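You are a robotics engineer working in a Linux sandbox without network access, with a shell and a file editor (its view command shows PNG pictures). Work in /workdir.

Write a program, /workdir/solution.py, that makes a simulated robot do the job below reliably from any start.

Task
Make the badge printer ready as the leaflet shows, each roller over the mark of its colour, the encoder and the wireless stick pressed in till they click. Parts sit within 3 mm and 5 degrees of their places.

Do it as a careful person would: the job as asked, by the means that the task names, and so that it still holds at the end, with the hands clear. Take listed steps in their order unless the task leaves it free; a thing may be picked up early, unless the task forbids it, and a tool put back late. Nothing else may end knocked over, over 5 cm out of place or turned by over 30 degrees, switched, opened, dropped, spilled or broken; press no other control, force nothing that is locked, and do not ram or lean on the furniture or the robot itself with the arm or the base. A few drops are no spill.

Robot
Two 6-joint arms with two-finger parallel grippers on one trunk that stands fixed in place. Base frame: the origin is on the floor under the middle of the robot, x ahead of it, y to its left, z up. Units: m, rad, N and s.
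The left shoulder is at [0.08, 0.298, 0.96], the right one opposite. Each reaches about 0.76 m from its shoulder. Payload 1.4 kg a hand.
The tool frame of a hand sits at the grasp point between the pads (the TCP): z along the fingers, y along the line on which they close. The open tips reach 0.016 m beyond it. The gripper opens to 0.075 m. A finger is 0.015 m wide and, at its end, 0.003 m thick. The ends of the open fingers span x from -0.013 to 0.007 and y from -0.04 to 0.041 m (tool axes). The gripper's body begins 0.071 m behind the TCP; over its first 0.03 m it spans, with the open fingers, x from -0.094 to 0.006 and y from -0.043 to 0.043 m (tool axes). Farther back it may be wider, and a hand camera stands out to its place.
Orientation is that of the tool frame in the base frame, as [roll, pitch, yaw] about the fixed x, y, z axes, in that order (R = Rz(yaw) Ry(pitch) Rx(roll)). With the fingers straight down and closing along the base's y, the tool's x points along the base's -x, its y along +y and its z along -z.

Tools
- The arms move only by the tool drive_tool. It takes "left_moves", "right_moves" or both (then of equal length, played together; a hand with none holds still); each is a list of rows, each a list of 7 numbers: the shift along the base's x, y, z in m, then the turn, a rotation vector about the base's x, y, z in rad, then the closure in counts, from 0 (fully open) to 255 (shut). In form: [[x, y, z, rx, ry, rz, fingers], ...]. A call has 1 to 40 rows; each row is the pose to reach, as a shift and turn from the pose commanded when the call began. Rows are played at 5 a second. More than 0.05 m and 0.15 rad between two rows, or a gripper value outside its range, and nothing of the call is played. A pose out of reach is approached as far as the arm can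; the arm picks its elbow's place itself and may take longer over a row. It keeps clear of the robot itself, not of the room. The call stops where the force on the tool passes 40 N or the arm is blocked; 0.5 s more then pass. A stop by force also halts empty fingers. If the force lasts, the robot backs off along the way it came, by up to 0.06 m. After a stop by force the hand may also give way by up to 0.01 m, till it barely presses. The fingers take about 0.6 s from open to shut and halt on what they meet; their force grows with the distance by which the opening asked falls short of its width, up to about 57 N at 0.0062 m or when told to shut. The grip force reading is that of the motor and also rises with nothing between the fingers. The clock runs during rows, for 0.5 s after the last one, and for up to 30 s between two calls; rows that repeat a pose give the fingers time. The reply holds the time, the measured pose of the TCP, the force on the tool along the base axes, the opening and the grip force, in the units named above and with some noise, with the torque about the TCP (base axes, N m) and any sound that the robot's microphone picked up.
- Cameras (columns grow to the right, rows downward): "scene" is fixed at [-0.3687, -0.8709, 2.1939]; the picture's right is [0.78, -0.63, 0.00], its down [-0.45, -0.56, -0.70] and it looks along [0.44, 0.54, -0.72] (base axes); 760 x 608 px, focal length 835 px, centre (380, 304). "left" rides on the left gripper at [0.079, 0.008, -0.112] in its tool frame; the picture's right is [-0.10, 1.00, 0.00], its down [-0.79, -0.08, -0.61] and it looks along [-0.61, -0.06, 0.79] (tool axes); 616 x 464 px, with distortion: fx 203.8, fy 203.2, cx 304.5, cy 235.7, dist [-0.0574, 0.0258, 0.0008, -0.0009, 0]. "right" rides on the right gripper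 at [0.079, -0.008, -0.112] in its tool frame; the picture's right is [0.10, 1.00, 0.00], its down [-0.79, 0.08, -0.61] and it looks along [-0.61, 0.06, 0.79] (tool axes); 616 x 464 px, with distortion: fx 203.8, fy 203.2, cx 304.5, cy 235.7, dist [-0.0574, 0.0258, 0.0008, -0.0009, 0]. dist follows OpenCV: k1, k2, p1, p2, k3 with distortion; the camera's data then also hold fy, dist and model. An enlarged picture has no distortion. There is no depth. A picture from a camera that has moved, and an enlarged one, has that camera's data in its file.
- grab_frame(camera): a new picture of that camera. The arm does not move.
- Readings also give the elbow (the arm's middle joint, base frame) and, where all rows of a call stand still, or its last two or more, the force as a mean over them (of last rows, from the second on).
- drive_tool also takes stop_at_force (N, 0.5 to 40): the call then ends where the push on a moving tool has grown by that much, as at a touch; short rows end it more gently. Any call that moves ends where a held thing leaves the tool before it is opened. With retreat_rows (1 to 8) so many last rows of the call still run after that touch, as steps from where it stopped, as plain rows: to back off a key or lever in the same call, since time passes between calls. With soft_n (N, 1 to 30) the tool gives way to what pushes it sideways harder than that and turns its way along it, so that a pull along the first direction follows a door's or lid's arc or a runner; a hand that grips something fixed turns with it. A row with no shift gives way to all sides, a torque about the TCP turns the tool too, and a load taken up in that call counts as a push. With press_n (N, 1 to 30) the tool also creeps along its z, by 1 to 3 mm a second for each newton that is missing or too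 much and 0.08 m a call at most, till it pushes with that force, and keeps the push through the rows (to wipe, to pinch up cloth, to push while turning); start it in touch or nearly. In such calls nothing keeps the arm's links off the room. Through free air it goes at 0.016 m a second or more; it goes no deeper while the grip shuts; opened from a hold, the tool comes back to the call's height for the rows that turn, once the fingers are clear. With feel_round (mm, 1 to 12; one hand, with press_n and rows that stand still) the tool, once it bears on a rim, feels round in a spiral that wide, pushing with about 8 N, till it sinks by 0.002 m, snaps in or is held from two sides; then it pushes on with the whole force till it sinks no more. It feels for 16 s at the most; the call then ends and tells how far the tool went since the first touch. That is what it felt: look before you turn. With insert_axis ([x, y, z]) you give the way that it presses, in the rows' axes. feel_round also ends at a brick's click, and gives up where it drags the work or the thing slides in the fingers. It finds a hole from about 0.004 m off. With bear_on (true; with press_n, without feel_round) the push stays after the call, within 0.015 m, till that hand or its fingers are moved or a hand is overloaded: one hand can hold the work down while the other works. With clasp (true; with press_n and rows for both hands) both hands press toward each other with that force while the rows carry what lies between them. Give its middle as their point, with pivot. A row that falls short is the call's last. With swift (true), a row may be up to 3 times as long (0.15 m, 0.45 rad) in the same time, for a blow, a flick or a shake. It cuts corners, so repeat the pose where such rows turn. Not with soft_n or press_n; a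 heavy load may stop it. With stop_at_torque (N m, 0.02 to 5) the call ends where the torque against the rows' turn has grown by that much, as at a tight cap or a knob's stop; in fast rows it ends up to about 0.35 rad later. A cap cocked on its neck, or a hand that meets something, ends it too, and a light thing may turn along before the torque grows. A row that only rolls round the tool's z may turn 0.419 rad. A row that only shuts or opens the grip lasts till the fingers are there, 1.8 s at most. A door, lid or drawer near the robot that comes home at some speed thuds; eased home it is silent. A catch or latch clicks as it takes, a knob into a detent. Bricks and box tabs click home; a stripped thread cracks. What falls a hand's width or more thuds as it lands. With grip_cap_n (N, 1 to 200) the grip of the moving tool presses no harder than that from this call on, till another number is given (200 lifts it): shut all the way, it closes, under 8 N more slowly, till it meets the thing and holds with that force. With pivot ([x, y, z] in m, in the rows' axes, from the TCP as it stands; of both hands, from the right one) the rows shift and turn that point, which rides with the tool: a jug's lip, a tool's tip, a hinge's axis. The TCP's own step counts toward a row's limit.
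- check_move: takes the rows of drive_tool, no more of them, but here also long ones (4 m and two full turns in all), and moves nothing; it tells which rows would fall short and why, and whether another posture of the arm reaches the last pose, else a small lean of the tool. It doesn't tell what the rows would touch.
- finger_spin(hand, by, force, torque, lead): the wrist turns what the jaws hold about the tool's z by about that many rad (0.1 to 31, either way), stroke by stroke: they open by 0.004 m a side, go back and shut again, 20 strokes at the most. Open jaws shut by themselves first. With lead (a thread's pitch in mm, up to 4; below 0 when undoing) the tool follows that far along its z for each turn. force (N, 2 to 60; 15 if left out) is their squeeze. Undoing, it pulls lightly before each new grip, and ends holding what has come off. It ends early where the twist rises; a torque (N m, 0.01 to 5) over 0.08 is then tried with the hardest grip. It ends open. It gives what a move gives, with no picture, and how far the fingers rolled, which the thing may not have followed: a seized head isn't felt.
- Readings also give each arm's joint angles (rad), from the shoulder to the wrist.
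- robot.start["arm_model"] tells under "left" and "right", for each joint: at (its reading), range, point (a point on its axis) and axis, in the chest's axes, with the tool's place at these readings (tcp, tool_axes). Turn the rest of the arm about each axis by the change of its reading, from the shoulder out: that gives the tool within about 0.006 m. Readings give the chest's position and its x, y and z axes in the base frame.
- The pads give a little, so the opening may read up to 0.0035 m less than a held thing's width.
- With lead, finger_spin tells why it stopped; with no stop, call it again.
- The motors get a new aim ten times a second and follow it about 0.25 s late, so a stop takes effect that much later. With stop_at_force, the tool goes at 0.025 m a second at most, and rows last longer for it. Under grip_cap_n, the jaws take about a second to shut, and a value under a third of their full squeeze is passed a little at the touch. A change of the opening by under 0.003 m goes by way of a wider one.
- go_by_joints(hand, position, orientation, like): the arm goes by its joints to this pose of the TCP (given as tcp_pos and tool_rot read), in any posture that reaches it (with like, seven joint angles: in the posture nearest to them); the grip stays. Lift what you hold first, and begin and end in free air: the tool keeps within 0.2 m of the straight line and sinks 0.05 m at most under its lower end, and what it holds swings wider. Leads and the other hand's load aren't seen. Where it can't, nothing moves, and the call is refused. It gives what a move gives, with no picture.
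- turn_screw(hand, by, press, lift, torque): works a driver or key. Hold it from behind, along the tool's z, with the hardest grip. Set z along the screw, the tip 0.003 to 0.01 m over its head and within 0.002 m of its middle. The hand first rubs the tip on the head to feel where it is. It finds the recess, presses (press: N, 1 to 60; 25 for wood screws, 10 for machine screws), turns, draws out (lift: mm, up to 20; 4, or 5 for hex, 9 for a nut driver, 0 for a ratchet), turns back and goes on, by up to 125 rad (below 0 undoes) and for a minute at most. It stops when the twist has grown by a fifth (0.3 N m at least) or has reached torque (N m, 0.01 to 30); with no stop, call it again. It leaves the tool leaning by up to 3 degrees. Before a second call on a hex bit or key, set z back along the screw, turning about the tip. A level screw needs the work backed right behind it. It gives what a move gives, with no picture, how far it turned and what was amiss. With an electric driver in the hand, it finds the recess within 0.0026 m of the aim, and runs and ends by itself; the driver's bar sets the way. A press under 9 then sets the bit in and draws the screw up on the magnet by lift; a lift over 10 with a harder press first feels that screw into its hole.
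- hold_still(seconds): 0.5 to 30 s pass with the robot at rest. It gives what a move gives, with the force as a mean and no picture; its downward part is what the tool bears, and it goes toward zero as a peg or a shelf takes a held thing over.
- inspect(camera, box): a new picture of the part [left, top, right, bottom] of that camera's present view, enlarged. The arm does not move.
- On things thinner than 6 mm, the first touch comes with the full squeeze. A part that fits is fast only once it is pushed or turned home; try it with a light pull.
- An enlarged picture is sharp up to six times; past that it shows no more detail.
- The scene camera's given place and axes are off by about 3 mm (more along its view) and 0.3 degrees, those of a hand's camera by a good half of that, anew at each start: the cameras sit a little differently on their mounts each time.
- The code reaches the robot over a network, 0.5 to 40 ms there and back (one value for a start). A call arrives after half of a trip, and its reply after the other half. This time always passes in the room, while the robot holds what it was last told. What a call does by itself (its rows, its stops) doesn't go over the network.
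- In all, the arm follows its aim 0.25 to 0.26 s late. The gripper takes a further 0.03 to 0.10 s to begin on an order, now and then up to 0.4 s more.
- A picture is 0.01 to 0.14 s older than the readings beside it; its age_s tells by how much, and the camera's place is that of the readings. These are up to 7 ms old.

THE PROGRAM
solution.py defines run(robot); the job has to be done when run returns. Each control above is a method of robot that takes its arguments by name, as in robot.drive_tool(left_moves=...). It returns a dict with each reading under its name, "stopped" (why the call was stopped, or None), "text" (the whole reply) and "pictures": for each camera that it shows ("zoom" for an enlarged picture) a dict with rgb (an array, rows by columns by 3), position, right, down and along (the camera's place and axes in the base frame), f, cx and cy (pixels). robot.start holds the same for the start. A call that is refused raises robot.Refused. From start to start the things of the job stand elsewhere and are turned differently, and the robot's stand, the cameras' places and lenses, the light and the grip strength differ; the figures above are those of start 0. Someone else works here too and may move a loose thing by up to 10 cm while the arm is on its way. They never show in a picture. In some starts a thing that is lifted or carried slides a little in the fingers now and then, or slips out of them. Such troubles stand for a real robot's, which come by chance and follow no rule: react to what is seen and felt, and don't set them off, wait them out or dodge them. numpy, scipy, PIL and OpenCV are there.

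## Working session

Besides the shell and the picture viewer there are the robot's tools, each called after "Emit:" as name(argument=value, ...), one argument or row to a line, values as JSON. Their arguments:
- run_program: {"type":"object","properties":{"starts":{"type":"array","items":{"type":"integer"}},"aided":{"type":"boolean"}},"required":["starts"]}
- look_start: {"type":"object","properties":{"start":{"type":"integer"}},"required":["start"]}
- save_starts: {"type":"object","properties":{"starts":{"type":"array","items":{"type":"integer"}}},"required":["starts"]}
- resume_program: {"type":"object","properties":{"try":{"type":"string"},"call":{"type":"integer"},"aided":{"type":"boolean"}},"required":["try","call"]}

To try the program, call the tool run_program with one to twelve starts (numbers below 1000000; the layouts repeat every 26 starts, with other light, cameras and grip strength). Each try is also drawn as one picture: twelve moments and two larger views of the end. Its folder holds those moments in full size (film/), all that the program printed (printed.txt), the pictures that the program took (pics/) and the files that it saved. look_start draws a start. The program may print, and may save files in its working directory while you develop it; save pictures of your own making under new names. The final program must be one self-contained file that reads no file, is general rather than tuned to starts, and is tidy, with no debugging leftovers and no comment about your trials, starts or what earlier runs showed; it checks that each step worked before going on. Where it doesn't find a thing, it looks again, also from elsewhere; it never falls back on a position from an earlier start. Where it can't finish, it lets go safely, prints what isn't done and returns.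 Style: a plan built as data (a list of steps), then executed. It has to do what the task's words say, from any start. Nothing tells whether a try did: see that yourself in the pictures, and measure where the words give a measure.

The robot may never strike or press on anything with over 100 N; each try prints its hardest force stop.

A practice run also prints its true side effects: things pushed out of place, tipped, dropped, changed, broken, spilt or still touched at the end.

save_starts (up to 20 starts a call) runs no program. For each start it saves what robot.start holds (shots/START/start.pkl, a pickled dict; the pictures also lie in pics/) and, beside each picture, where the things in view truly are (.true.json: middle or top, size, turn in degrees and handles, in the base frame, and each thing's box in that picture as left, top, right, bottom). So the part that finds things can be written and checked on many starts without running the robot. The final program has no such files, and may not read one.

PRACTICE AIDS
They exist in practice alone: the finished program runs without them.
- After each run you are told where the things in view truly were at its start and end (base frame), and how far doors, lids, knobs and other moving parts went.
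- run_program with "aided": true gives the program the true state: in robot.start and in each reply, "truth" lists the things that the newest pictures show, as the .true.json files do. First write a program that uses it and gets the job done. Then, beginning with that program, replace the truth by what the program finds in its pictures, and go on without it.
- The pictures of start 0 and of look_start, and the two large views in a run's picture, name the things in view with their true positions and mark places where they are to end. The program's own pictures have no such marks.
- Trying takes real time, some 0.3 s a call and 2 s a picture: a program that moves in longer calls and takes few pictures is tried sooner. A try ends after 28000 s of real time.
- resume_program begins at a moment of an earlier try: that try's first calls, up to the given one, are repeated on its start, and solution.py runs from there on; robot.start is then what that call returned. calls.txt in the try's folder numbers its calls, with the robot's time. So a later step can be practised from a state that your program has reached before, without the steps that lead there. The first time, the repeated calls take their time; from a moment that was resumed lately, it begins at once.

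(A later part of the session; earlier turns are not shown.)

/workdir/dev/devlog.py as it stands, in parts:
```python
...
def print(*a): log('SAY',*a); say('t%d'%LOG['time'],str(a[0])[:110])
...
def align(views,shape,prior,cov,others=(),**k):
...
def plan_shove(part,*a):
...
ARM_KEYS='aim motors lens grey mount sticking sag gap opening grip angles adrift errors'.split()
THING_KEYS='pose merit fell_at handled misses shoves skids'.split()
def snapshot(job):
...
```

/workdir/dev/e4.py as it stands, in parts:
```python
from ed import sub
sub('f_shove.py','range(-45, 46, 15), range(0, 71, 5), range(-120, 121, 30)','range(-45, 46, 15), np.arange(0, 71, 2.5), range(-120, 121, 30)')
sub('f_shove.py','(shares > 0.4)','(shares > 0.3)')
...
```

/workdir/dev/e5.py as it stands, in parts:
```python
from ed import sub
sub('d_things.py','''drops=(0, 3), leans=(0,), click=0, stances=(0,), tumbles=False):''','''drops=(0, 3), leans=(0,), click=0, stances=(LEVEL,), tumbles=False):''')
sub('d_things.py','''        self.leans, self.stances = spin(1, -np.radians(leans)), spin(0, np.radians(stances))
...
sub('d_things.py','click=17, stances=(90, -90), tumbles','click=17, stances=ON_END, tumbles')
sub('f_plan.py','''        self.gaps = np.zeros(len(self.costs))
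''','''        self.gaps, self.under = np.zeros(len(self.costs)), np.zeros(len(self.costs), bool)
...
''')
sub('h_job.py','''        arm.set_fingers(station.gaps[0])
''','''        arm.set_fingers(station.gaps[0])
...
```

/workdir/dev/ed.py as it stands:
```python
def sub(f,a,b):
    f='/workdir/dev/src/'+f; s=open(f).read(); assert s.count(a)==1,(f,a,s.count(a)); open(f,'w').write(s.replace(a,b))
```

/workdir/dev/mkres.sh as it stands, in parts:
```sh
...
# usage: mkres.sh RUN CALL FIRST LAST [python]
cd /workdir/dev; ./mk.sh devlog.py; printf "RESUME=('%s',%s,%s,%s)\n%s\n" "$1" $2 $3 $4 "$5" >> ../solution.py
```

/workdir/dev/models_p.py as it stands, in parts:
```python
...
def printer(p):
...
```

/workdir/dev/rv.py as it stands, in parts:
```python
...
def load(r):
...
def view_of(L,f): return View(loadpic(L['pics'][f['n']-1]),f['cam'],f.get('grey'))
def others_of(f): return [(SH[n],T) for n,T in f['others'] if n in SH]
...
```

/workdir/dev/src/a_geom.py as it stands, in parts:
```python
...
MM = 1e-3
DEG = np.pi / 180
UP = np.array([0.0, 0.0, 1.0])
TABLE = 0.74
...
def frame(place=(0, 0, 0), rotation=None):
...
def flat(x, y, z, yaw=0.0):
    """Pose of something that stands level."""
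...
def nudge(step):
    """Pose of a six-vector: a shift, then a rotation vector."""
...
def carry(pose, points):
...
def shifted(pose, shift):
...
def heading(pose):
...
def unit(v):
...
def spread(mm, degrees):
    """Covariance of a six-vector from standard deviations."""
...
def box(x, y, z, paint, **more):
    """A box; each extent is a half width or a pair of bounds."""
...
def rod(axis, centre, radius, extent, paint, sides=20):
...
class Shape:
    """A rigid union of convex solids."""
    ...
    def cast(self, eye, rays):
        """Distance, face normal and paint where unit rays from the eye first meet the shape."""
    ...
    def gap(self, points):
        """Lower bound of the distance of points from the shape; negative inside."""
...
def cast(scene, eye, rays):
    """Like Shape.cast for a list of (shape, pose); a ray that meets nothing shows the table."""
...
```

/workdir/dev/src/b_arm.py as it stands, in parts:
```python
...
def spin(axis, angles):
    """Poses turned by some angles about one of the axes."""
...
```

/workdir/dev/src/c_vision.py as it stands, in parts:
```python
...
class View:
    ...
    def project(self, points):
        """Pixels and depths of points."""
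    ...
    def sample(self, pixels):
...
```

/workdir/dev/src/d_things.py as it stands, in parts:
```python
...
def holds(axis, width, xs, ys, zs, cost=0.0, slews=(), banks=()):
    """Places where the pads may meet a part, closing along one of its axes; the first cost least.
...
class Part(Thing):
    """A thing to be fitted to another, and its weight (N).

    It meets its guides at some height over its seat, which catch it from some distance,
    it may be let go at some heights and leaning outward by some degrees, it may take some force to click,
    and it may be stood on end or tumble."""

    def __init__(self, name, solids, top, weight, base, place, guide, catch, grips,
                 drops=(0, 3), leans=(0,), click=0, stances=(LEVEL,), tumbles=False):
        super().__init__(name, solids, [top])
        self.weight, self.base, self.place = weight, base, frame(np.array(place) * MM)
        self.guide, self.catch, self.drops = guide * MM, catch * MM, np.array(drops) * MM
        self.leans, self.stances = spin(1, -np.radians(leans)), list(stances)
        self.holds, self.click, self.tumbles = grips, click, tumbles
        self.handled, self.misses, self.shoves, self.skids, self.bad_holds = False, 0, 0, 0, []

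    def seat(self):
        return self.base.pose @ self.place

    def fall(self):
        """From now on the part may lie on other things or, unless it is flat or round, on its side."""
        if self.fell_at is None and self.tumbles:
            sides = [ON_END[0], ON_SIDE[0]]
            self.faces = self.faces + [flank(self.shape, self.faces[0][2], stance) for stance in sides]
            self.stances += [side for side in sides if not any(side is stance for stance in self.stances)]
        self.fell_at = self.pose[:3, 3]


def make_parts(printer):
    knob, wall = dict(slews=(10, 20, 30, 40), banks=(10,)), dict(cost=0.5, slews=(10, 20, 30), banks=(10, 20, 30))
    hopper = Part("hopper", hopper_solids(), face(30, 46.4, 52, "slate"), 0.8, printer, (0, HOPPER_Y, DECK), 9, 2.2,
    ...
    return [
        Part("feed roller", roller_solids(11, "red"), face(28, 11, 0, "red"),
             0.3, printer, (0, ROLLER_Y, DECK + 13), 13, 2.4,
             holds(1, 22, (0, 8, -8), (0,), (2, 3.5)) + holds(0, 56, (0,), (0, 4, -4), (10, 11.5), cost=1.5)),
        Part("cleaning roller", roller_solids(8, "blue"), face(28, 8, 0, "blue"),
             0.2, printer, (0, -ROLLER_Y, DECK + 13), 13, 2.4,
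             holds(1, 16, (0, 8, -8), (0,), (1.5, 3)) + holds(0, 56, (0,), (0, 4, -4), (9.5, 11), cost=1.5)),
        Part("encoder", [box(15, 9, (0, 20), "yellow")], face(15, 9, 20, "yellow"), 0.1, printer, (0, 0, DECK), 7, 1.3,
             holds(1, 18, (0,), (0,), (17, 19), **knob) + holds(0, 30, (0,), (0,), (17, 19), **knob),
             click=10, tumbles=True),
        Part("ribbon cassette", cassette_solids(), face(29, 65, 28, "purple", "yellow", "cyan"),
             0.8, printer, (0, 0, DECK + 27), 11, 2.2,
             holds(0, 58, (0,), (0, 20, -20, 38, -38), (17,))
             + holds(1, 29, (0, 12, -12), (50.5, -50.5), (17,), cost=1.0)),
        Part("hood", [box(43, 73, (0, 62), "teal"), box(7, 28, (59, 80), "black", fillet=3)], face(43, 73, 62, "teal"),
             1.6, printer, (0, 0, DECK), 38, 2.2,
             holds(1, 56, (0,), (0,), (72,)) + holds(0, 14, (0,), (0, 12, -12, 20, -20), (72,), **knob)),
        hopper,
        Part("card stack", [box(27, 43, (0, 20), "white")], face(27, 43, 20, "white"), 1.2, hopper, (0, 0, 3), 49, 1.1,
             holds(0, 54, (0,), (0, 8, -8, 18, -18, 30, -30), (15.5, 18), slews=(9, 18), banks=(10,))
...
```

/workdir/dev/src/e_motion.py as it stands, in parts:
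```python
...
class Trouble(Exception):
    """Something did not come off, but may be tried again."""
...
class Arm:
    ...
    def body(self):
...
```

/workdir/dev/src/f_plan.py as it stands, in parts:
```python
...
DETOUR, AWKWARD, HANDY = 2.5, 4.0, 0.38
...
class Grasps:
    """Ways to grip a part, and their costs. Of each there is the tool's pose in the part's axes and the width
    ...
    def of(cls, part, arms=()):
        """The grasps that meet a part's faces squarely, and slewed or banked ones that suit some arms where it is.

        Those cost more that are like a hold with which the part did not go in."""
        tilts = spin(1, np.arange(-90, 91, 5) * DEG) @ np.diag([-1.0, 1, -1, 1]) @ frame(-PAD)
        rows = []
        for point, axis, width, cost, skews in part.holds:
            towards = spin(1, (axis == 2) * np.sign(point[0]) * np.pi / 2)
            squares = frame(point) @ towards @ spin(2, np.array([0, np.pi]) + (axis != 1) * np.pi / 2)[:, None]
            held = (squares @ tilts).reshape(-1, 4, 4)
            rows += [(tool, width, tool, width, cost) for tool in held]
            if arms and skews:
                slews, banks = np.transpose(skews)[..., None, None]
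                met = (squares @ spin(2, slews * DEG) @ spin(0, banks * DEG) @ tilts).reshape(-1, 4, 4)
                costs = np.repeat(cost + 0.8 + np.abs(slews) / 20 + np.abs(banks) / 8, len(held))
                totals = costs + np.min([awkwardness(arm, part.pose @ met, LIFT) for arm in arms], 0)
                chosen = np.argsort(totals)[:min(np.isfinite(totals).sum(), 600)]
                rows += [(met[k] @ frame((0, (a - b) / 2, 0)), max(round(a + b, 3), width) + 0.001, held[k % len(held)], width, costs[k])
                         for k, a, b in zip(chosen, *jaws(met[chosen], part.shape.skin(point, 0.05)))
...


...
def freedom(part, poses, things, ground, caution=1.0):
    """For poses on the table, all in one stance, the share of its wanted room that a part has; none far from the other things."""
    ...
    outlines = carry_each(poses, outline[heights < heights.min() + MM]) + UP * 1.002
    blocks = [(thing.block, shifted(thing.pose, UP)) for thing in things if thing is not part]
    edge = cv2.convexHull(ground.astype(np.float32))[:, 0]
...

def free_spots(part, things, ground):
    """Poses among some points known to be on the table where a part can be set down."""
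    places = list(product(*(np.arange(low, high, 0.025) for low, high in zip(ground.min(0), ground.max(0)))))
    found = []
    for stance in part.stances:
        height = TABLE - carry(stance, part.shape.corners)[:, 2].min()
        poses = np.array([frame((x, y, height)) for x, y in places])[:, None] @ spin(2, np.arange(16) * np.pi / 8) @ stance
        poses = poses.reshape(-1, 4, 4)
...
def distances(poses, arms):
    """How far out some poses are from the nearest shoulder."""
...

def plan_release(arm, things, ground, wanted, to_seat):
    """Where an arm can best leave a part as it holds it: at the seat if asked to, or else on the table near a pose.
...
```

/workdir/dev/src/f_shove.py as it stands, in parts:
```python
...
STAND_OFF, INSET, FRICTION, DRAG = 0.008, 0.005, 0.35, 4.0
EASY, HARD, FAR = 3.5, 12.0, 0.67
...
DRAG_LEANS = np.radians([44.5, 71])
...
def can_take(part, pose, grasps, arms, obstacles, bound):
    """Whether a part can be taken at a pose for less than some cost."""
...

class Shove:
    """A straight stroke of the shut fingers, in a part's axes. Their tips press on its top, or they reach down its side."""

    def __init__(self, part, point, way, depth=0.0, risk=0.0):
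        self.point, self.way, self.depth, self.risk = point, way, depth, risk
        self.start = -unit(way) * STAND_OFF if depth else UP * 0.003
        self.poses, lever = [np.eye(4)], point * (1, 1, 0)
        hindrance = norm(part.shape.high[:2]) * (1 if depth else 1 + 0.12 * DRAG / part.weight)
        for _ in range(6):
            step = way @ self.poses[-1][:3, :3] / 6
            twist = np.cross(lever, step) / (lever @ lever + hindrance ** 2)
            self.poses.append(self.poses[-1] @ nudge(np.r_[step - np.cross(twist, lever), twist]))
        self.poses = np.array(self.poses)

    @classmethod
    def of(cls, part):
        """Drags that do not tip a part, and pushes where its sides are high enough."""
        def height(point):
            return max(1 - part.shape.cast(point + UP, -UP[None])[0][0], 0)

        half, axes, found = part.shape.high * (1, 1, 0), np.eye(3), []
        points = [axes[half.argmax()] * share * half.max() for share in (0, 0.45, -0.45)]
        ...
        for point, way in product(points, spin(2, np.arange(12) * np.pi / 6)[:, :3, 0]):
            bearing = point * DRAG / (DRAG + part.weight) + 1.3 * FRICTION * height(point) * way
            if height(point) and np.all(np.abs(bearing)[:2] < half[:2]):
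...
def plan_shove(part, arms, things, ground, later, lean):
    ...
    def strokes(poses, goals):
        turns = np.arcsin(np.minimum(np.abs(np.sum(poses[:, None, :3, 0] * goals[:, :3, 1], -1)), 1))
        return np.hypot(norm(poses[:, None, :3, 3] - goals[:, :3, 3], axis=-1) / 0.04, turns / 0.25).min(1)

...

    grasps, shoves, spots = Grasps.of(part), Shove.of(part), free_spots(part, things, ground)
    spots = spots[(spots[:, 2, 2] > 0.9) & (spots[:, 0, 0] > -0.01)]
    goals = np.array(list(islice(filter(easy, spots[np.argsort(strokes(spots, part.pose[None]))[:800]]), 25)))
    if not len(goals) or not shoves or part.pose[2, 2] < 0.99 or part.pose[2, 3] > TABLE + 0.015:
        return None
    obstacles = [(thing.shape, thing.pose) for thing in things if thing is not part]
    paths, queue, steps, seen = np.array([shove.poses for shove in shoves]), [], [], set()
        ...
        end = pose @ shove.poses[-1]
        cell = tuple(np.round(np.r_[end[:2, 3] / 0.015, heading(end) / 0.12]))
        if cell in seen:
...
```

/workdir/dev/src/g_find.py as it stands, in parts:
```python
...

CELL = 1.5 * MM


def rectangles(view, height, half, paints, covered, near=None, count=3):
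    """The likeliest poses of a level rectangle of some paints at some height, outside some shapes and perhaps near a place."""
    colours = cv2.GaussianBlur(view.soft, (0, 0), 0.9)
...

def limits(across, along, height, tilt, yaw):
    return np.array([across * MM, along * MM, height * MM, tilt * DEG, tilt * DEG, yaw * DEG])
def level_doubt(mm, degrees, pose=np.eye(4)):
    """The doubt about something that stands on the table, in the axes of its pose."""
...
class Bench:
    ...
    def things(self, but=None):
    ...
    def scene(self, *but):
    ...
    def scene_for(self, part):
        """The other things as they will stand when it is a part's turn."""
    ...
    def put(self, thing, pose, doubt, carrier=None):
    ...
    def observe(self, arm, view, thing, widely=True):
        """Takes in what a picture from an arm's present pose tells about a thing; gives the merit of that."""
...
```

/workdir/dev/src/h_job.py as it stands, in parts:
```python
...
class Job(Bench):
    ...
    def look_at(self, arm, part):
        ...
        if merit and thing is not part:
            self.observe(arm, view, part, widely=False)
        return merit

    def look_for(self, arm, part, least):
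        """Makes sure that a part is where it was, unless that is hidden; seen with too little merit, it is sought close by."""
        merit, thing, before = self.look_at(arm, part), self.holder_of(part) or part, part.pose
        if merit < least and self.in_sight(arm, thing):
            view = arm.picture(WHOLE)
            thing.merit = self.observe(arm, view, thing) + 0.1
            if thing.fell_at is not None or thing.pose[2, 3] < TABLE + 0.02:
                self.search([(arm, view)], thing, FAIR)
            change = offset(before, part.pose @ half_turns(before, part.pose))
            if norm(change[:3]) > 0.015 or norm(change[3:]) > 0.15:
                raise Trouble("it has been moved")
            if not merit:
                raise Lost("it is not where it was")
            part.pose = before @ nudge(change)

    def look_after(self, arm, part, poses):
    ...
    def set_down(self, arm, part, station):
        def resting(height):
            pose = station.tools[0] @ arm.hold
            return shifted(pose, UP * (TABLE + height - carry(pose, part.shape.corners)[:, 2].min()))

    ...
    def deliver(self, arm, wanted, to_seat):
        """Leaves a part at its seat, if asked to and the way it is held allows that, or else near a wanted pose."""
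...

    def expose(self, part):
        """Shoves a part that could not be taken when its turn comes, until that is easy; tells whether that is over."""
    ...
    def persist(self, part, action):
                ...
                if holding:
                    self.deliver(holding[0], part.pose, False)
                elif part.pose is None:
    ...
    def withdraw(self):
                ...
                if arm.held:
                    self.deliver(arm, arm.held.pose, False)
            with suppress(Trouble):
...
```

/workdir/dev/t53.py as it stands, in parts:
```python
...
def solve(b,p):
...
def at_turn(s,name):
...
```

```bash
cd /workdir/dev; cat > t70.py <<'E'
from rv import *
def data():
    D=[]
    for r in sorted(glob.glob('/workdir/runs/0[23][789456]_*')):
        r=os.path.basename(r)
        if r[:3] not in ('027','028','029','036') : continue
        L=load(r); seen=set()
        for f in L['fits']:
            if f['name']=='encoder' and f['n'] not in seen and f['q']>.3 and f['who'] in('observe','fit_held'):
                seen.add(f['n']); v=view_of(L,f); px=v.f/norm(f['pose'][:3,3]-f['cam'][:3,3])*MM
                D.append((r,f,v,px))
    return D
def enc(hx=15,hy=9,h=20,fil=0,ro=6.2,ri=5.2,sides=24):
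    s=[box(hx,hy,(0,h),'yellow',fillet=fil)]
    if ro: s+=[rod(2,(0,0),ro,(h-.3,h+.01),'black',sides),rod(2,(0,0),ri,(h-.3,h+.02),'yellow',sides)]
    return Shape(s)
if __name__=='__main__':
    D=data(); D=[d for d in D if not(d[0]=='036_start37' and d[1]['n']>55)]
    print(len(D))
    bins=[(0,1.2),(1.2,2.5),(2.5,5),(5,20)]
    rng=np.random.default_rng(0); G=[]
    for a,b in bins:
        g=[d for d in D if a<=d[3]<b]; print(a,b,len(g)); G.append([g[i] for i in rng.permutation(len(g))[:30]])
    for kw in [dict(ro=0),dict(ro=0,fil=.3),dict(ro=0,fil=.6),dict(ro=0,fil=1),dict(ro=0,fil=.6,hx=15.2,hy=9.2),dict(fil=.6),dict(fil=.6,ro=6,ri=5),dict(fil=.6,ro=5.8,ri=4.8),dict(fil=.6,ro=5.6,ri=4.6),dict(fil=.6,ro=6,ri=5,sides=16),dict(fil=.6,ro=6,ri=5,sides=32)]:
        S=enc(**kw); o=''
        for g in G:
            fs=[align([v],S,f['pose'],spread(1,1),others_of(f)) for r,f,v,px in g]
            o+=' | q%.3f n%.0f'%(np.mean([x.quality for x in fs]),np.mean([x.count for x in fs]))
        print(kw,o,flush=True)
E
timeout 550 python t70.py
```

```text
227
0 1.2 22
1.2 2.5 13
2.5 5 119
5 20 73
{'ro': 0}  | q0.732 n9 | q0.555 n10 | q0.708 n29 | q0.585 n33
{'ro': 0, 'fil': 0.3}  | q0.753 n9 | q0.570 n10 | q0.690 n28 | q0.558 n32
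{'ro': 0, 'fil': 0.6}  | q0.758 n9 | q0.563 n10 | q0.642 n25 | q0.540 n31
{'ro': 0, 'fil': 1}  | q0.771 n6 | q0.520 n6 | q0.524 n15 | q0.491 n20
{'ro': 0, 'fil': 0.6, 'hx': 15.2, 'hy': 9.2}  | q0.726 n9 | q0.545 n10 | q0.750 n28 | q0.554 n30
{'fil': 0.6}  | q0.561 n10 | q0.384 n11 | q0.436 n28 | q0.393 n34
{'fil': 0.6, 'ro': 6, 'ri': 5}  | q0.586 n10 | q0.392 n11 | q0.482 n31 | q0.419 n36
{'fil': 0.6, 'ro': 5.8, 'ri': 4.8}  | q0.598 n10 | q0.395 n11 | q0.478 n30 | q0.430 n36
{'fil': 0.6, 'ro': 5.6, 'ri': 4.6}  | q0.608 n9 | q0.395 n11 | q0.474 n29 | q0.431 n35
{'fil': 0.6, 'ro': 6, 'ri': 5, 'sides': 16}  | q0.537 n10 | q0.410 n11 | q0.485 n31 | q0.421 n35
{'fil': 0.6, 'ro': 6, 'ri': 5, 'sides': 32}  | q0.668 n9 | q0.385 n11 | q0.481 n30 | q0.417 n35
```

```bash
cd /workdir/dev; cat > t71.py <<'E'
from t70 import *
CIRCLE = spin(2, np.arange(24) * np.pi / 12)[:, :3, 0]
SH2=np.array(list(product(np.linspace(-2,2,9)*MM,np.linspace(-2,2,9)*MM,[.02])))
def ring(view,pose,r=5.4):
    pts=SH2[:,None,None]+np.array([r-2,r,r+2])[:,None,None]*MM*CIRCLE
    inner,on,outer=view.sample(view.project(carry(pose,pts))[0]).sum(-1).swapaxes(0,1)
    return np.median(1-on/(np.minimum(inner,outer)+1),1).max()
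D=data()
mid=frame((0,0,.01))
rows=[]
for r,f,v,px in D:
    sc=[];vis=[]
    for k in range(4):
        T=f['pose']@mid@spin(0,k*np.pi/2)@inv(mid)
        eye=f['cam'][:3,3]; pts=carry(T,CIRCLE*.0054+(0,0,.02)); rays=pts-eye
        c=-unit(rays).mean(0)@T[:3,2]
        free=np.mean((cast(others_of(f),eye,unit(rays))[0]>norm(rays,axis=1))&v.holds(v.project(pts)[0],3))
        sc.append(ring(v,T)); vis.append((c,free))
    rows.append((r,f['n'],px,sc,vis))
pickle.dump(rows,open('t71.pkl','wb'))
up=[x for x in rows if not(x[0]=='036_start37' and x[1]>55)]
for lo,hi in [(0,1.2),(1.2,2.5),(2.5,5),(5,20)]:
    for c0,c1 in [(.1,.25),(.25,.4),(.4,.6),(.6,1.01)]:
        a=[x[3][0] for x in up if lo<=x[2]<hi and c0<=x[4][0][0]<c1 and x[4][0][1]>.75]
        b=[x[3][k] for x in up for k in (1,2,3) if lo<=x[2]<hi and c0<=x[4][k][0]<c1 and x[4][k][1]>.75]
        print((lo,hi),(c0,c1),'ring',len(a),a and np.percentile(a,[0,10,50]),'plain',len(b),b and np.percentile(b,[50,100]))
for x in rows:
    if x[0]=='036_start37' and 55<x[1]<72: print(x[1],'%.1f'%x[2],np.array(x[3]),np.array(x[4])[:,0],np.array(x[4])[:,1])
E
timeout 550 python t71.py
```

```text
(0, 1.2) (0.1, 0.25) ring 3 [-0.01 -0.01 -0.  ] plain 5 [0. 0.]
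(0, 1.2) (0.25, 0.4) ring 0 [] plain 3 [0.   0.01]
(0, 1.2) (0.4, 0.6) ring 0 [] plain 2 [0.01 0.01]
(0, 1.2) (0.6, 1.01) ring 19 [0.17 0.19 0.31] plain 6 [0.   0.01]
(1.2, 2.5) (0.1, 0.25) ring 0 [] plain 7 [0.   0.01]
(1.2, 2.5) (0.25, 0.4) ring 0 [] plain 0 []
(1.2, 2.5) (0.4, 0.6) ring 0 [] plain 1 [0.01 0.01]
(1.2, 2.5) (0.6, 1.01) ring 13 [0.34 0.36 0.43] plain 0 []
(2.5, 5) (0.1, 0.25) ring 2 [0.13 0.13 0.14] plain 2 [0.   0.01]
(2.5, 5) (0.25, 0.4) ring 23 [0.18 0.36 0.48] plain 35 [-0.    0.01]
(2.5, 5) (0.4, 0.6) ring 23 [0.37 0.4  0.46] plain 11 [-0.01 -0.  ]
(2.5, 5) (0.6, 1.01) ring 66 [0.51 0.55 0.59] plain 21 [0.   0.03]
(5, 20) (0.1, 0.25) ring 5 [-0.01  0.16  0.48] plain 11 [0.   0.01]
(5, 20) (0.25, 0.4) ring 9 [0.55 0.61 0.69] plain 7 [0. 0.]
(5, 20) (0.4, 0.6) ring 15 [0.11 0.63 0.75] plain 9 [-0.    0.01]
(5, 20) (0.6, 1.01) ring 39 [0.5  0.55 0.74] plain 14 [0.01 0.03]
56 2.5 [ 0.   -0.    0.01  0.33] [ 0.66 -0.46 -0.72  0.37] [1. 1. 1. 1.]
57 6.3 [-0.   -0.01  0.02  0.69] [ 0.36 -0.88 -0.46  0.85] [1. 1. 1. 1.]
58 1.8 [-0.01 -0.02  0.02  0.54] [ 0.36 -0.88 -0.46  0.85] [1. 1. 1. 1.]
59 7.2 [-0.01 -0.01  0.01  0.71] [ 0.17 -0.94 -0.3   0.92] [1. 1. 1. 1.]
61 7.0 [-0.    0.02  0.    0.66] [ 0.09 -0.95 -0.21  0.94] [1. 1. 1. 1.]
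63 6.9 [-0.01  0.01  0.01  0.73] [ 0.09 -0.95 -0.21  0.94] [1. 1. 1. 1.]
64 6.0 [ 0.01  0.   -0.    0.72] [ 0.37 -0.9  -0.47  0.87] [1. 1. 1. 1.]
65 5.0 [0.   0.01 0.01 0.  ] [ 0.7  -0.   -0.75 -0.1 ] [1. 1. 1. 1.]
66 1.5 [-0.    0.01  0.    0.  ] [ 0.7   0.   -0.75 -0.1 ] [1. 1. 1. 1.]
67 6.5 [ 0.   -0.    0.01  0.  ] [ 0.59 -0.01 -0.66 -0.11] [1. 1. 1. 1.]
68 6.0 [-0.01 -0.02  0.01 -0.  ] [ 0.52 -0.03 -0.61 -0.11] [1.   0.54 1.   1.  ]
69 4.3 [-0.01 -0.02  0.   -0.  ] [ 0.52 -0.03 -0.61 -0.1 ] [1.   0.54 1.   1.  ]
70 5.0 [-0.01 -0.07 -0.01 -0.01] [ 0.49 -0.03 -0.59 -0.11] [1.   0.71 1.   1.  ]
71 4.7 [-0.01 -0.01 -0.   -0.01] [ 0.49 -0.03 -0.59 -0.12] [1.   0.75 1.   1.  ]
```

```bash
cd /workdir/dev; cat > p1.py <<'E'
from ed import sub
# things
sub('d_things.py','''        self.handled, self.misses, self.shoves, self.skids, self.bad_holds = False, 0, 0, 0, []

    def seat(self):
        return self.base.pose @ self.place
''','''        self.handled, self.misses, self.shoves, self.skids, self.bad_holds = False, 0, 0, 0, []
        self.ring_signs = np.zeros(4) if ringed else None

    def seat(self):
        return self.base.pose @ self.place

    def bottom(self, pose):
        return carry(pose, self.shape.corners)[:, 2].min()

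    def stance(self):
        """The part's pose in level axes that have their origin under its middle."""
        up = np.round(self.pose[2, :3])
        rotation = next(side for side in (LEVEL, *ON_END, *ON_SIDE, spin(0, np.pi)) if side[2, :3] @ up > 0.5)
        stance = rotation @ frame(-self.shape.middle)
        return shifted(stance, -UP * self.bottom(stance))
''')
sub('d_things.py','''    and it may be stood on end or tumble."""''','''    it may be stood on end or tumble, and a ring may tell its top from its sides."""''')
sub('d_things.py','stances=(LEVEL,), tumbles=False):','stances=(LEVEL,), tumbles=False, ringed=False):')
sub('d_things.py','''holds(0, 30, (0,), (0,), (17, 19), **knob),
             click=10, tumbles=True),''','''holds(0, 30, (0,), (0,), (17, 19), **knob)
             + holds(1, 18, (0,), (0,), (10, 4), cost=1.5) + holds(0, 30, (0,), (0,), (10, 4), cost=1.5)
             + holds(2, 20, (2, -2), (0,), (10,), cost=1.5),
             click=10, tumbles=True, ringed=True),''')
# plan
sub('f_plan.py','''        tilts = spin(1, np.arange(-90, 91, 5) * DEG) @''','''        most = 90 if part.fell_at is None else 180
        tilts = spin(1, np.arange(-most, most + 1, 5) * DEG) @''')
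sub('f_plan.py','''def free_spots(part, things, ground):
    """Poses among some points known to be on the table where a part can be set down."""''','''def free_spots(part, things, ground, stances=None):
    """Poses among some points known to be on the table where a part can be set down."""''')
sub('f_plan.py','''    for stance in part.stances:
        height = TABLE - carry(stance, part.shape.corners)[:, 2].min()
''','''    for stance in stances or part.stances:
        height = TABLE - part.bottom(stance)
''')
sub('f_plan.py','''def plan_release(''','''def roomy_spot(arm, things, ground):
    """A pose like that of the part in a hand, at a handy place with much room around it."""
    part = arm.held
    spots = free_spots(part, things, ground)
    rooms = np.min([thing.block.gap(carry(inv(thing.pose), spots[:, :3, 3])) for thing in things if thing is not part], 0)
    costs = np.abs(distances(spots, [arm]) - HANDY) - 4 * np.minimum(rooms, 0.07 + part.shape.radius)
    return frame(spots[costs.argmin(), :3, 3], part.pose[:3, :3]) if len(spots) else part.pose


def plan_release(''')
# shove
sub('f_shove.py','''    """A straight stroke of the shut fingers, in a part's axes. Their tips press on its top, or they reach down its side."""

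    def __init__(self, part, point, way, depth=0.0, risk=0.0):
        self.point, self.way, self.depth, self.risk = point, way, depth, risk
        self.start = -unit(way) * STAND_OFF if depth else UP * 0.003
        self.poses, lever = [np.eye(4)], point * (1, 1, 0)
        hindrance = norm(part.shape.high[:2]) * (1 if depth else 1 + 0.12 * DRAG / part.weight)
        for _ in range(6):
            step = way @ self.poses[-1][:3, :3] / 6
            twist = np.cross(lever, step) / (lever @ lever + hindrance ** 2)
            self.poses.append(self.poses[-1] @ nudge(np.r_[step - np.cross(twist, lever), twist]))
        self.poses = np.array(self.poses)
''','''    """A straight stroke of the shut fingers, whose tips press on a part's top or reach down its side.

    It is given in level axes and kept in the part's own."""

    def __init__(self, part, point, way, depth=0.0, risk=0.0):
        stance, start = part.stance(), -unit(way) * STAND_OFF if depth else UP * 0.003
        poses, lever = [np.eye(4)], point * (1, 1, 0)
        hindrance = norm(footprint(part)) * (1 if depth else 1 + 0.12 * DRAG / part.weight)
        for _ in range(6):
            step = way @ poses[-1][:3, :3] / 6
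            twist = np.cross(lever, step) / (lever @ lever + hindrance ** 2)
            poses.append(poses[-1] @ nudge(np.r_[step - np.cross(twist, lever), twist]))
        self.point, self.way, self.start = carry(inv(stance), point), way @ stance[:3, :3], start @ stance[:3, :3]
        self.poses, self.depth, self.risk = inv(stance) @ poses @ stance, depth, risk
''')
sub('f_shove.py','''class Shove:''','''def footprint(part):
    """The half widths of a part as it lies."""
    return carry(part.stance(), part.shape.corners).max(0) * (1, 1, 0)


class Shove:''')
sub('f_shove.py','''            return max(1 - part.shape.cast(point + UP, -UP[None])[0][0], 0)

        half, axes, found = part.shape.high * (1, 1, 0), np.eye(3), []''','''            return max(1 - cast([(part.shape, part.stance())], point + UP, -UP[None])[0][0], 0)

        half, axes, found = footprint(part), np.eye(3), []''')
sub('f_shove.py','1.3 * FRICTION','1.6 * FRICTION')
sub('f_shove.py','''        turns = np.arcsin(np.minimum(np.abs(np.sum(poses[:, None, :3, 0] * goals[:, :3, 1], -1)), 1))
''','''        turns = np.arcsin(np.minimum(np.abs((poses[:, :3, :3] @ stance[0, :3]) @ (goals[:, :3, :3] @ stance[1, :3]).T), 1))
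''')
sub('f_shove.py','''    grasps, shoves, spots = Grasps.of(part), Shove.of(part), free_spots(part, things, ground)
    spots = spots[(spots[:, 2, 2] > 0.9) & (spots[:, 0, 0] > -0.01)]
    goals = np.array(list(islice(filter(easy, spots[np.argsort(strokes(spots, part.pose[None]))[:800]]), 25)))
    if not len(goals) or not shoves or part.pose[2, 2] < 0.99 or part.pose[2, 3] > TABLE + 0.015:
        return None
''','''    if np.abs(part.pose[2, :3]).max() < 0.99 or part.bottom(part.pose) > TABLE + 0.008:
        return None
    stance, grasps, shoves = part.stance(), Grasps.of(part), Shove.of(part)
    spots = free_spots(part, things, ground, [stance])
    spots = spots[spots[:, :3, :3] @ stance[0, :3] @ part.pose[:3, :3] @ stance[0, :3] > -0.01]
    goals = np.array(list(islice(filter(easy, spots[np.argsort(strokes(spots, part.pose[None]))[:800]]), 25)))
    if not len(goals) or not shoves:
        return None
''')
sub('f_shove.py','heading(end) / 0.12','heading(end @ inv(stance)) / 0.12')
# ring
sub('g_find.py','''def limits(''','''def ring_sign(view, pose, others):
    """How much a view speaks for or against the ring being on top of the encoder at a pose; nil where that is hidden."""
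    points = carry(pose, RINGS)
    rays = points[len(points) // 2, 1] - view.pose[:3, 3]
    bare = cast(others, view.pose[:3, 3], unit(rays))[0] > norm(rays, axis=1)
    if unit(rays).mean(0) @ pose[:3, 2] > -0.3 or np.mean(bare & view.holds(view.project(rays + view.pose[:3, 3])[0], 3)) < 0.75:
        return 0
    inner, ring, outer = view.sample(view.project(points)[0]).sum(-1).swapaxes(0, 1)
    return 3 if np.median(1 - ring / (np.minimum(inner, outer) + 1), 1).max() > 0.08 else -1


def limits(''')
sub('g_find.py','''CELL = 1.5 * MM
''','''CELL = 1.5 * MM
# Circles just inside, on and just outside the encoder's ring, for some places that its middle may have.
RINGS = np.array([[(x, y, 20) + radius * spin(2, np.arange(24) * np.pi / 12)[:, :3, 0] for radius in (3.4, 5.4, 7.4)]
                  for x, y in product(np.linspace(-3, 3, 13), repeat=2)]) * MM
''')
# job
sub('h_job.py','''            self.observe(arm, view, part, widely=False)
        return merit
''','''            self.observe(arm, view, part, widely=False)
        if merit and part.handled and part.ring_signs is not None:
            self.look_at_ring(arm, view, part)
        return merit

    def look_at_ring(self, arm, view, part):
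        """Tells by its ring whether a part has rolled over, which its outline hardly shows."""
        poses = part.pose @ frame(part.shape.middle) @ spin(0, np.arange(4) * np.pi / 2) @ frame(-part.shape.middle)
        part.ring_signs = 0.7 * part.ring_signs + [ring_sign(view, pose, self.scene(part) + arm.body()) for pose in poses]
        rolls = np.argmax(part.ring_signs + (0.3, 0.1, 0, 0.1))
        if rolls:
            pose = shifted(poses[rolls], UP * (part.bottom(part.pose) - part.bottom(poses[rolls])))
            self.put(part, pose, level_doubt(3, 3, pose))
            self.observe(arm, view, part)
            part.fall()
            part.ring_signs = np.roll(np.minimum(part.ring_signs, 0), -rolls)
            raise Trouble("it has rolled over")
''')
sub('h_job.py','''            return shifted(pose, UP * (TABLE + height - carry(pose, part.shape.corners)[:, 2].min()))''','''            return shifted(pose, UP * (TABLE + height - part.bottom(pose)))''')
sub('h_job.py','''                    self.deliver(holding[0], part.pose, False)''','''                    self.put_aside(holding[0])''')
sub('h_job.py','''                    self.deliver(arm, arm.held.pose, False)''','''                    self.put_aside(arm)''')
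sub('h_job.py','''    def expose(self, part):''','''    def put_aside(self, arm):
        self.deliver(arm, roomy_spot(arm, self.things(), self.ground), False)

    def expose(self, part):''')
E
python p1.py; cat t58.py; sed -n 1,60p sim.py
```

```text
# noisy offline shove sequences, then the move plan
from t53 import *
s=int(sys.argv[1]); name=sys.argv[2]
for seed in map(int,sys.argv[3:]):
    rng=np.random.default_rng(seed); b=world(s); part=b.parts[name]
    for t in b.things():
        if t is not b.printer: t.pose=t.pose@flat(*rng.normal(size=2)*.0015,0,0)
    for a in b.arms: a.correct(np.r_[rng.normal(size=3)*.002,np.zeros(3),0,0,rng.normal(size=4)*1.5*DEG,np.zeros(12)])
    later=b.scene_for(part); print('seed',seed)
    for k in range(14):
        t0=time.time(); bound=min(EASY+.5+k/2,HARD) if k else HARD
        if any(can_take(part,part.pose,Grasps.of(part,a),b.arms,later,bound) for a in ((),b.arms)): break
        for lean in DRAG_LEANS:
            r=plan_shove(part,b.arms,b.things(),b.ground,later,lean)
            if r: break
        if r is None: print('   none %.0fs'%(time.time()-t0)); break
        sh,arm,tool=r; T=part.pose@tool
        print('  at',np.round(part.pose[:2,3],3),'%.0f'%(heading(part.pose)/DEG),'top' if not sh.depth else 'side',np.round(sh.point*1000),np.round(part.pose[:3,:3]@sh.way*1000)[:2],'tilt %.0f'%(np.arccos(-T[2,2])/DEG),np.round(arm.joints_for(T)/DEG),'room %.2f'%arm.room(arm.joints_for(T)[None],0,b.scene(part))[0],'%.0fs'%(time.time()-t0),flush=True)
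        part.pose=part.pose@sh.poses[-1]@flat(*rng.normal(size=2)*.003,0,rng.normal()*.05)
    for q in b.parts.values():
        if q is part: break
        q.pose=q.seat()
    print('  end',np.round(part.pose[:2,3],3),'%.0f'%(heading(part.pose)/DEG),solve(b,part),flush=True)
from lib import *
D=os.path.dirname(os.path.abspath(__file__)) if '__file__' in globals() else '.'
LAY={int(k):v for k,v in json.load(open('/workdir/dev/layouts.json')).items()}
LAY[4].update({'badge printer':dict(centre=[0.58,0.13,.79],yaw=-90),'stick stand':dict(LAY[4]['wireless stick'])})
LAY[8].update({'badge printer':dict(centre=[0.53,0.18,.79],yaw=-90)})
LF={int(k):v for k,v in json.load(open('/workdir/dev/leaflets.json')).items()}
NAMES={'feed roller':'feed roller','cleaning roller':'cleaning roller','encoder':'card encoder','ribbon cassette':'ribbon cassette','hood':'printer hood','hopper':'card hopper','card stack':'blank card stack','card weight':'card weight','hopper lid':'hopper lid','catcher':'card catcher','wireless stick':'wireless stick','printer':'badge printer','roller rest':'roller rest','stick stand':'stick stand'}
class R:
    def __init__(s,n): s.start=pickle.load(open('/workdir/shots/%d/start.pkl'%n,'rb'))
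def world(s):
    L=LAY[s%26]; b=Bench(R(s))
    for t in b.stock:
        if t.name=='leaflet': x,y,a=LF[s%26]; t.pose=b.printer.pose@flat(x*MM,y*MM,0,a*DEG); continue
        e=L[NAMES[t.name]]; c=e['centre']
        t.pose=flat(c[0],c[1],{'feed roller':.757,'cleaning roller':.757,'wireless stick':.75}.get(t.name,.74),(e['yaw']+90)*DEG)
    b.ground=np.concatenate([carry(t.pose,t.block.corners)[:,:2] for t in b.things()])
    return b
def descr(m,T):
    q=postures(m.arm.side,T)
    return 't%d%s/b%d'%(np.arccos(-T[2,2])/DEG+.5,'du'[int(T[2,0]>0)],q[2]/DEG)
if __name__=='__main__':
  for s in [int(a) for a in sys.argv[1:]] or range(26):
    b=world(s); t0=time.time(); out=[]
    for p in b.parts.values():
        seat=p.seat(); o=p.name.split()[-1][:4]+':'
        for leg in range(3):
            m=plan_move(p,b.arms,b.things(),b.ground)
            if m is None: o+='FAIL'; break
            p.pose=m.target.pose; seated=norm(p.pose[:2,3]-seat[:2,3])<.002; drop=p.pose[2,3]-seat[2,3] if seated else 0
            o+='%s%.1f w%d %s>%s'%(m.arm.name[0].upper(),m.cost,m.met_width/MM+.5,descr(m,m.source.pose@m.met),descr(m,m.target.pose@m.held))+' STAND'*int(m.target.pose[2,2]<.5)+(' d%d'%(drop/MM+.5) if drop>1e-4 else '')+(' skew%d/%d'%((np.arctan2(m.met[1,1],m.met[0,1])/DEG+45.5)%90-45,round(np.arcsin(m.met[2,1])/DEG)) if m.met_width!=m.held_width else '')
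            if seated: break
            o+=' + '
        if m is None or m.cost>3.5 or leg: out.append(o)
        p.pose=seat
    print(s,'P(%.2f,%.2f)'%tuple(b.printer.pose[:2,3]),'%.0fs'%(time.time()-t0),' | '.join(out),flush=True)
def taking_cost(part,pose,grasps,arms,obstacles,bound):
    least=np.inf
    for arm in arms:
        station=Station(arm,part,grasps,pose,obstacles,True); station.examine(np.flatnonzero(grasps.costs+station.costs<bound)); least=min(least,np.min(grasps.costs+station.costs))
    return least
```

```bash
cd /workdir/dev; cat > p2.py <<'E'
from ed import sub
sub('h_job.py','''        part.ring_signs = 0.7 * part.ring_signs + [ring_sign(view, pose, self.scene(part) + arm.body()) for pose in poses]
''','''        signs = [ring_sign(view, pose, self.scene(part) + arm.body()) for pose in poses]
        part.ring_signs = 0.7 * np.minimum(part.ring_signs, 0) + signs
''')
sub('h_job.py','np.roll(np.minimum(part.ring_signs, 0), -rolls)','np.roll(part.ring_signs, -rolls)')
sub('f_shove.py','TABLE + 0.008:','TABLE + 0.004:')
sub('devlog.py',"handled misses shoves skids'","handled misses shoves skids ring_signs'")
E
python p2.py; (timeout 280 python t58.py 11 encoder 0 1 2 > o1.txt 2>&1 &) ; timeout 280 python t58.py 7 'card stack' 0 > o2.txt 2>&1;  timeout 200 python t58.py 8 'card stack' 0 >> o2.txt 2>&1; sleep 20; cat o1.txt o2.txt
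```

```text
seed 0
  at [0.69 0.33] 51 top [-10.  -4.  20.] [11. 69.] tilt 36 [-1. 68. 37. 40. -2. 28.] room 0.15 16s
  at [0.7 0.4] 51 top [-10.  -4.  20.] [-25.  65.] tilt 44 [13. 73. 30. 40. 22. 26.] room 0.75 5s
  end [0.67 0.47] 54 L7.5 w35 t50d/b47>t50d/b102 up2 skew + L1.5 w18 t25d/b54>t25d/b57 up2 5s
seed 1
  at [0.69 0.33] 51 top [-7.  0. 20.] [11. 69.] tilt 30 [  3.  67.  41.  47. -17. -92.] room 0.15 17s
  at [0.7 0.4] 49 top [-10.  -4.  20.] [-23.  66.] tilt 40 [10. 71. 34. 41. 17. 55.] room 0.41 5s
  end [0.68 0.46] 45 L7.0 w34 t46d/b43>t45d/b89 up2 skew 5s
seed 2
  at [0.69 0.33] 51 top [ 0.  0. 20.] [ 5. 30.] tilt 36 [ 3. 70. 32. 41.  8. 42.] room 0.37 19s
  at [0.69 0.36] 49 top [-7.  0. 20.] [13. 69.] tilt 34 [  5.  67.  40.  41. -17. -91.] room 0.13 8s
  at [0.71 0.43] 52 top [10. -4. 20.] [-55.  43.] tilt 44 [ 19.  78.  29.  30.  15. -78.] room 1.00 1s
  end [0.65 0.47] 59 L6.1 w30 t50d/b41>t50d/b102 up2 + L1.5 w18 t25d/b54>t25d/b57 up2 3s
seed 0
  at [ 0.72 -0.17] -8 top [ 22. -38.  20.] [-10. -69.] tilt 44 [ -0.  79.  25.  31. -14.  76.] room 0.73 3s
  at [ 0.72 -0.24] -18 top [ 22. -38.  20.] [-52. -47.] tilt 44 [-3. 68. 47. 17. -1. 89.] room 1.00 4s
  end [ 0.68 -0.28] -32 R8.8 w56 t31u/b35>t30u/b31 up2 skew 37s
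seed 0
  at [ 0.79 -0.16] 29 top [-22.  38.  20.] [-36. -60.] tilt 44 [ 12.  82.  19.  33.  12. 103.] room 1.00 2s
  at [ 0.76 -0.2 ] 54 top [22. 38. 20.] [-57.  41.] tilt 44 [ 11.  76.  32.  26.  12. 103.] room 1.00 1s
  end [ 0.71 -0.15] 71 R3.6 w54 t55d/b48>t55d/b50 up2 28sTraceback (most recent call last):
  File "/workdir/dev/p2.py", line 8, in <module>
    sub('devlog.py',"handled misses shoves skids'","handled misses shoves skids ring_signs'")
    ~~~^^^^^^^^^^^^^^^^^^^^^^^^^^^^^^^^^^^^^^^^^^^^^^^^^^^^^^^^^^^^^^^^^^^^^^^^^^^^^^^^^^^^^^
  File "/workdir/dev/ed.py", line 2, in sub
    f='/workdir/dev/src/'+f; s=open(f).read(); assert s.count(a)==1,(f,a,s.count(a)); open(f,'w').write(s.replace(a,b))
                               ~~~~^^^
FileNotFoundError: [Errno 2] No such file or directory: '/workdir/dev/src/devlog.py'
```

```bash
cd /workdir/dev; sed -i "s/handled misses shoves skids'/handled misses shoves skids ring_signs'/" devlog.py; cat > t72.py <<'E'
# tumbled parts anywhere near the way between home and seat: shoves, then moves
from t53 import *
def rescue(b,part):
    later=b.scene_for(part); o=''
    for k in range(6):
        bound=min(EASY+.5+k/2,HARD) if k else HARD
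        if any(can_take(part,part.pose,Grasps.of(part,a),b.arms,later,bound) for a in ((),b.arms)): break
        for lean in DRAG_LEANS:
            r=plan_shove(part,b.arms,b.things(),b.ground,later,lean)
            if r: break
        if r is None: o+='noshove '; break
        o+='S%s '%('side' if r[0].depth else 'top'); part.pose=part.pose@r[0].poses[-1]
    return o+solve(b,part)
name=sys.argv[1]; rng=np.random.default_rng(int(sys.argv[2]))
for s in map(int,sys.argv[3:]):
    for k in range(2):
        b,p=at_turn(s,name); home=p.pose; seat=p.seat()
        st=[LEVEL,*ON_END,*ON_SIDE,spin(0,np.pi)][:(6 if name=='encoder' else 5) if p.tumbles else 1]
        while True:
            S=st[rng.integers(len(st))]
            if name=='wireless stick' and S is LEVEL: continue
            xy=home[:2,3]+(seat-home)[:2,3]*rng.uniform(.1,.9)+rng.normal(size=2)*.02
            T=flat(*xy,TABLE-p.bottom(S),rng.uniform(0,6.3))@S
            if freedom(p,T[None],b.things(),b.ground,.1)[0]>=1: break
        p.pose=T; t0=time.time(); d=b.printer.bulk.gap(carry(inv(b.printer.pose)@T,p.block.corners)).min()
        print(s,name,np.round(T[:2,3],2),'d%.0f'%(d/MM),'up',np.round(T[2,:3]),rescue(b,p),'| %.0fs'%(time.time()-t0),flush=True)
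E
(timeout 500 python t72.py encoder 0 0 1 2 3 4 5 6 9 10 12 > o1.txt 2>&1 &) ; timeout 500 python t72.py 'wireless stick' 0 0 1 2 3 4 5 6 9 10 12 > o2.txt 2>&1; sleep 10; cat o1.txt o2.txt
```

```text
0 encoder [0.47 0.27] d-16 up [ 0.  0. -1.] noshove FAIL 10s | 307s
0 encoder [0.54 0.26] d-30 up [-1.  0.  0.] noshove FAIL 15s | 76s
1 encoder [0.5  0.22] d-30 up [-1.  0.  0.] noshove FAIL 19s | 83s
0 wireless stick [0.45 0.27] d3 up [1. 0. 0.] L6.1 w18 t30u/b102>t60d/b131 up2 4s | 4s
0 wireless stick [0.5  0.36] d-9 up [-1.  0.  0.] noshove FAIL 6s | 459s
```

```bash
cd /workdir/dev; pkill -f t72.py; python - <<'E'
from ed import sub
sub('f_plan.py','blocks = [(thing.block, shifted(thing.pose, UP))','blocks = [(thing.bulk, shifted(thing.pose, UP))')
E
grep -n "ring_signs" src/*.py devlog.py | cut -c1-160
(timeout 400 python t72.py encoder 0 0 1 2 3 4 5 6 9 10 12 > o1.txt 2>&1 &) ; timeout 400 python t72.py 'wireless stick' 0 0 1 2 3 4 5 6 9 10 12 > o2.txt 2>&1; sleep 5; cat o1.txt o2.txt
```

```text
src/d_things.py:120:        self.ring_signs = np.zeros(4) if ringed else None
src/h_job.py:76:        if merit and part.handled and part.ring_signs is not None:
src/h_job.py:84:        part.ring_signs = 0.7 * np.minimum(part.ring_signs, 0) + signs
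src/h_job.py:85:        rolls = np.argmax(part.ring_signs + (0.3, 0.1, 0, 0.1))
src/h_job.py:91:            part.ring_signs = np.roll(part.ring_signs, -rolls)
devlog.py:87:THING_KEYS='pose merit fell_at handled misses shoves skids ring_signs'.split()
0 encoder [0.45 0.29] d4 up [1. 0. 0.] L13.9 w20 t55d/b136>t35u/b66 up1 + L4.9 w30 t35u/b135>t55d/b49 up2 33s | 33s
0 encoder [0.43 0.26] d26 up [ 0. -1.  0.] L4.9 w30 t50d/b120>t40u/b112 up2 + L0.0 w30 t0d/b100>t0d/b52 up2 16s | 16s
1 encoder [0.43 0.44] d56 up [-1.  0.  0.] L6.9 w18 t45d/b113>t45d/b96 up0 + L2.6 w18 t40u/b77>t50d/b105 up2 16s | 16s
1 encoder [0.46 0.4 ] d18 up [ 0. -1.  0.] FAIL 17s | 17s
2 encoder [ 0.48 -0.02] d21 up [0. 1. 0.] R7.8 w30 t50d/b98>t40u/b49 up2 + L2.2 w18 t35d/b52>t35d/b42 up2 19s | 20s
2 encoder [ 0.49 -0.02] d19 up [1. 0. 0.] R5.8 w18 t50d/b87>t40u/b58 up2 + L2.2 w18 t35d/b69>t35d/b42 up2 16s | 16s
3 encoder [0.38 0.15] d129 up [0. 1. 0.] L6.8 w30 t0d/b89>t0d/b90 up1 + L4.3 w30 t35u/b55>t55d/b29 up2 35s | 35s
3 encoder [0.49 0.08] d4 up [-1.  0.  0.] L7.5 w20 t20u/b68>t20u/b67 up0 + R2.6 w18 t40u/b90>t50d/b52 up2 18s | 18s
4 encoder [0.58 0.33] d2 up [1. 0. 0.] L6.8 w18 t50d/b84>t40u/b91 up2 + L1.6 w18 t30d/b88>t30d/b55 up2 12s | 12s
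4 encoder [0.58 0.38] d47 up [-1.  0.  0.] L5.3 w18 t20d/b56>t20d/b86 up0 + L2.6 w18 t40u/b90>t50d/b86 up2 10s | 10s
5 encoder [0.42 0.05] d79 up [ 0.  0. -1.] L6.1 w30 t55d/b119>t35u/b41 up1 + L6.7 w30 t0d/b72>t0d/b69 up1 + L4.2 w30 t35u/b96>t55d/b30 up2 55s | 55s
5 encoder [0.41 0.04] d98 up [-1.  0.  0.] R5.2 w18 t10d/b57>t10d/b55 up0 + L2.6 w18 t40u/b97>t50d/b86 up2 17s | 17s
6 encoder [0.45 0.08] d5 up [1. 0. 0.] L3.3 w18 t30u/b77>t60d/b118 up2 5s | 5s
6 encoder [0.45 0.08] d3 up [0. 0. 1.] L1.9 w18 t35d/b99>t35d/b91 up2 0s | 1s
0 wireless stick [0.45 0.27] d3 up [1. 0. 0.] L6.1 w18 t30u/b102>t60d/b131 up2 5s | 5s
0 wireless stick [0.44 0.31] d17 up [0. 1. 0.] L7.2 w9 t20d/b107>t20d/b99 up1 + L4.1 w9 t50d/b105>t40u/b44 up2 15s | 15s
1 wireless stick [0.44 0.22] d11 up [ 0. -1.  0.] L9.8 w38 t35d/b118>t35d/b108 up1 + L2.5 w9 t50d/b106>t40u/b56 up2 13s | 14s
1 wireless stick [0.45 0.23] d6 up [-1.  0.  0.] L3.7 w18 t40d/b122>t40d/b105 up0 + L4.8 w18 t35u/b108>t55d/b128 up2 18s | 18s
2 wireless stick [0.49 0.15] d20 up [ 0. -1.  0.] L3.9 w9 t50d/b116>t40u/b55 up2 5s | 5s
2 wireless stick [0.47 0.13] d36 up [1. 0. 0.] FAIL 9s | 9s
3 wireless stick [0.47 0.1 ] d36 up [-1.  0.  0.] L5.4 w18 t10u/b45>t80d/b124 up2 10s | 10s
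3 wireless stick [0.5  0.01] d2 up [ 0. -1.  0.] Stop L5.2 w9 t10u/b48>t10u/b81 up1 + L1.9 w9 t15u/b65>t75d/b51 up2 15s | 25s
4 wireless stick [0.5  0.11] d4 up [1. 0. 0.] FAIL 6s | 6s
4 wireless stick [0.48 0.05] d27 up [0. 1. 0.] L4.1 w9 t50d/b100>t40u/b42 up2 7s | 7s
5 wireless stick [0.42 0.14] d94 up [0. 1. 0.] L5.4 w9 t45d/b134>t45u/b39 up2 11s | 11s
5 wireless stick [0.4  0.15] d108 up [-1.  0.  0.] L1.7 w18 t0d/b88>t0d/b81 up0 + L3.4 w18 t35u/b111>t55d/b115 up2 30s | 30s
6 wireless stick [0.45 0.19] d14 up [0. 1. 0.] L11.4 w38 t35d/b116>t35d/b107 up1 + L4.1 w9 t50d/b106>t40u/b44 up2 14s | 15s
6 wireless stick [0.42 0.3 ] d17 up [1. 0. 0.] FAIL 5s | 5s
9 wireless stick [0.5  0.13] d13 up [ 0. -1.  0.] L10.3 w38 t30u/b54>t30u/b83 up1 + L1.9 w9 t15u/b69>t75d/b51 up2 13s | 13s
9 wireless stick [0.5  0.09] d13 up [-1.  0.  0.] Stop L5.2 w18 t20u/b61>t70d/b120 up2 7s | 10s
10 wireless stick [0.46 0.16] d23 up [ 0. -1.  0.] L8.8 w9 t40d/b105>t40d/b67 up1 + L2.9 w9 t50d/b69>t40u/b42 up2 10s | 10s
10 wireless stick [0.49 0.15] d16 up [ 0. -1.  0.] L8.4 w9 t40d/b102>t40d/b91 up1 + L2.7 w9 t50d/b89>t40u/b42 up2 14s | 14s
12 wireless stick [0.5  0.04] d8 up [ 0. -1.  0.] R9.6 w38 t40d/b55>t40d/b77 up1 + L1.9 w9 t20u/b86>t70d/b54 up2 19s | 20s
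12 wireless stick [0.48 0.09] d18 up [-1.  0.  0.] Stop L1.8 w18 t15d/b48>t15d/b89 up0 + L4.6 w18 t15u/b41>t75d/b122 up2 26s | 30s
```

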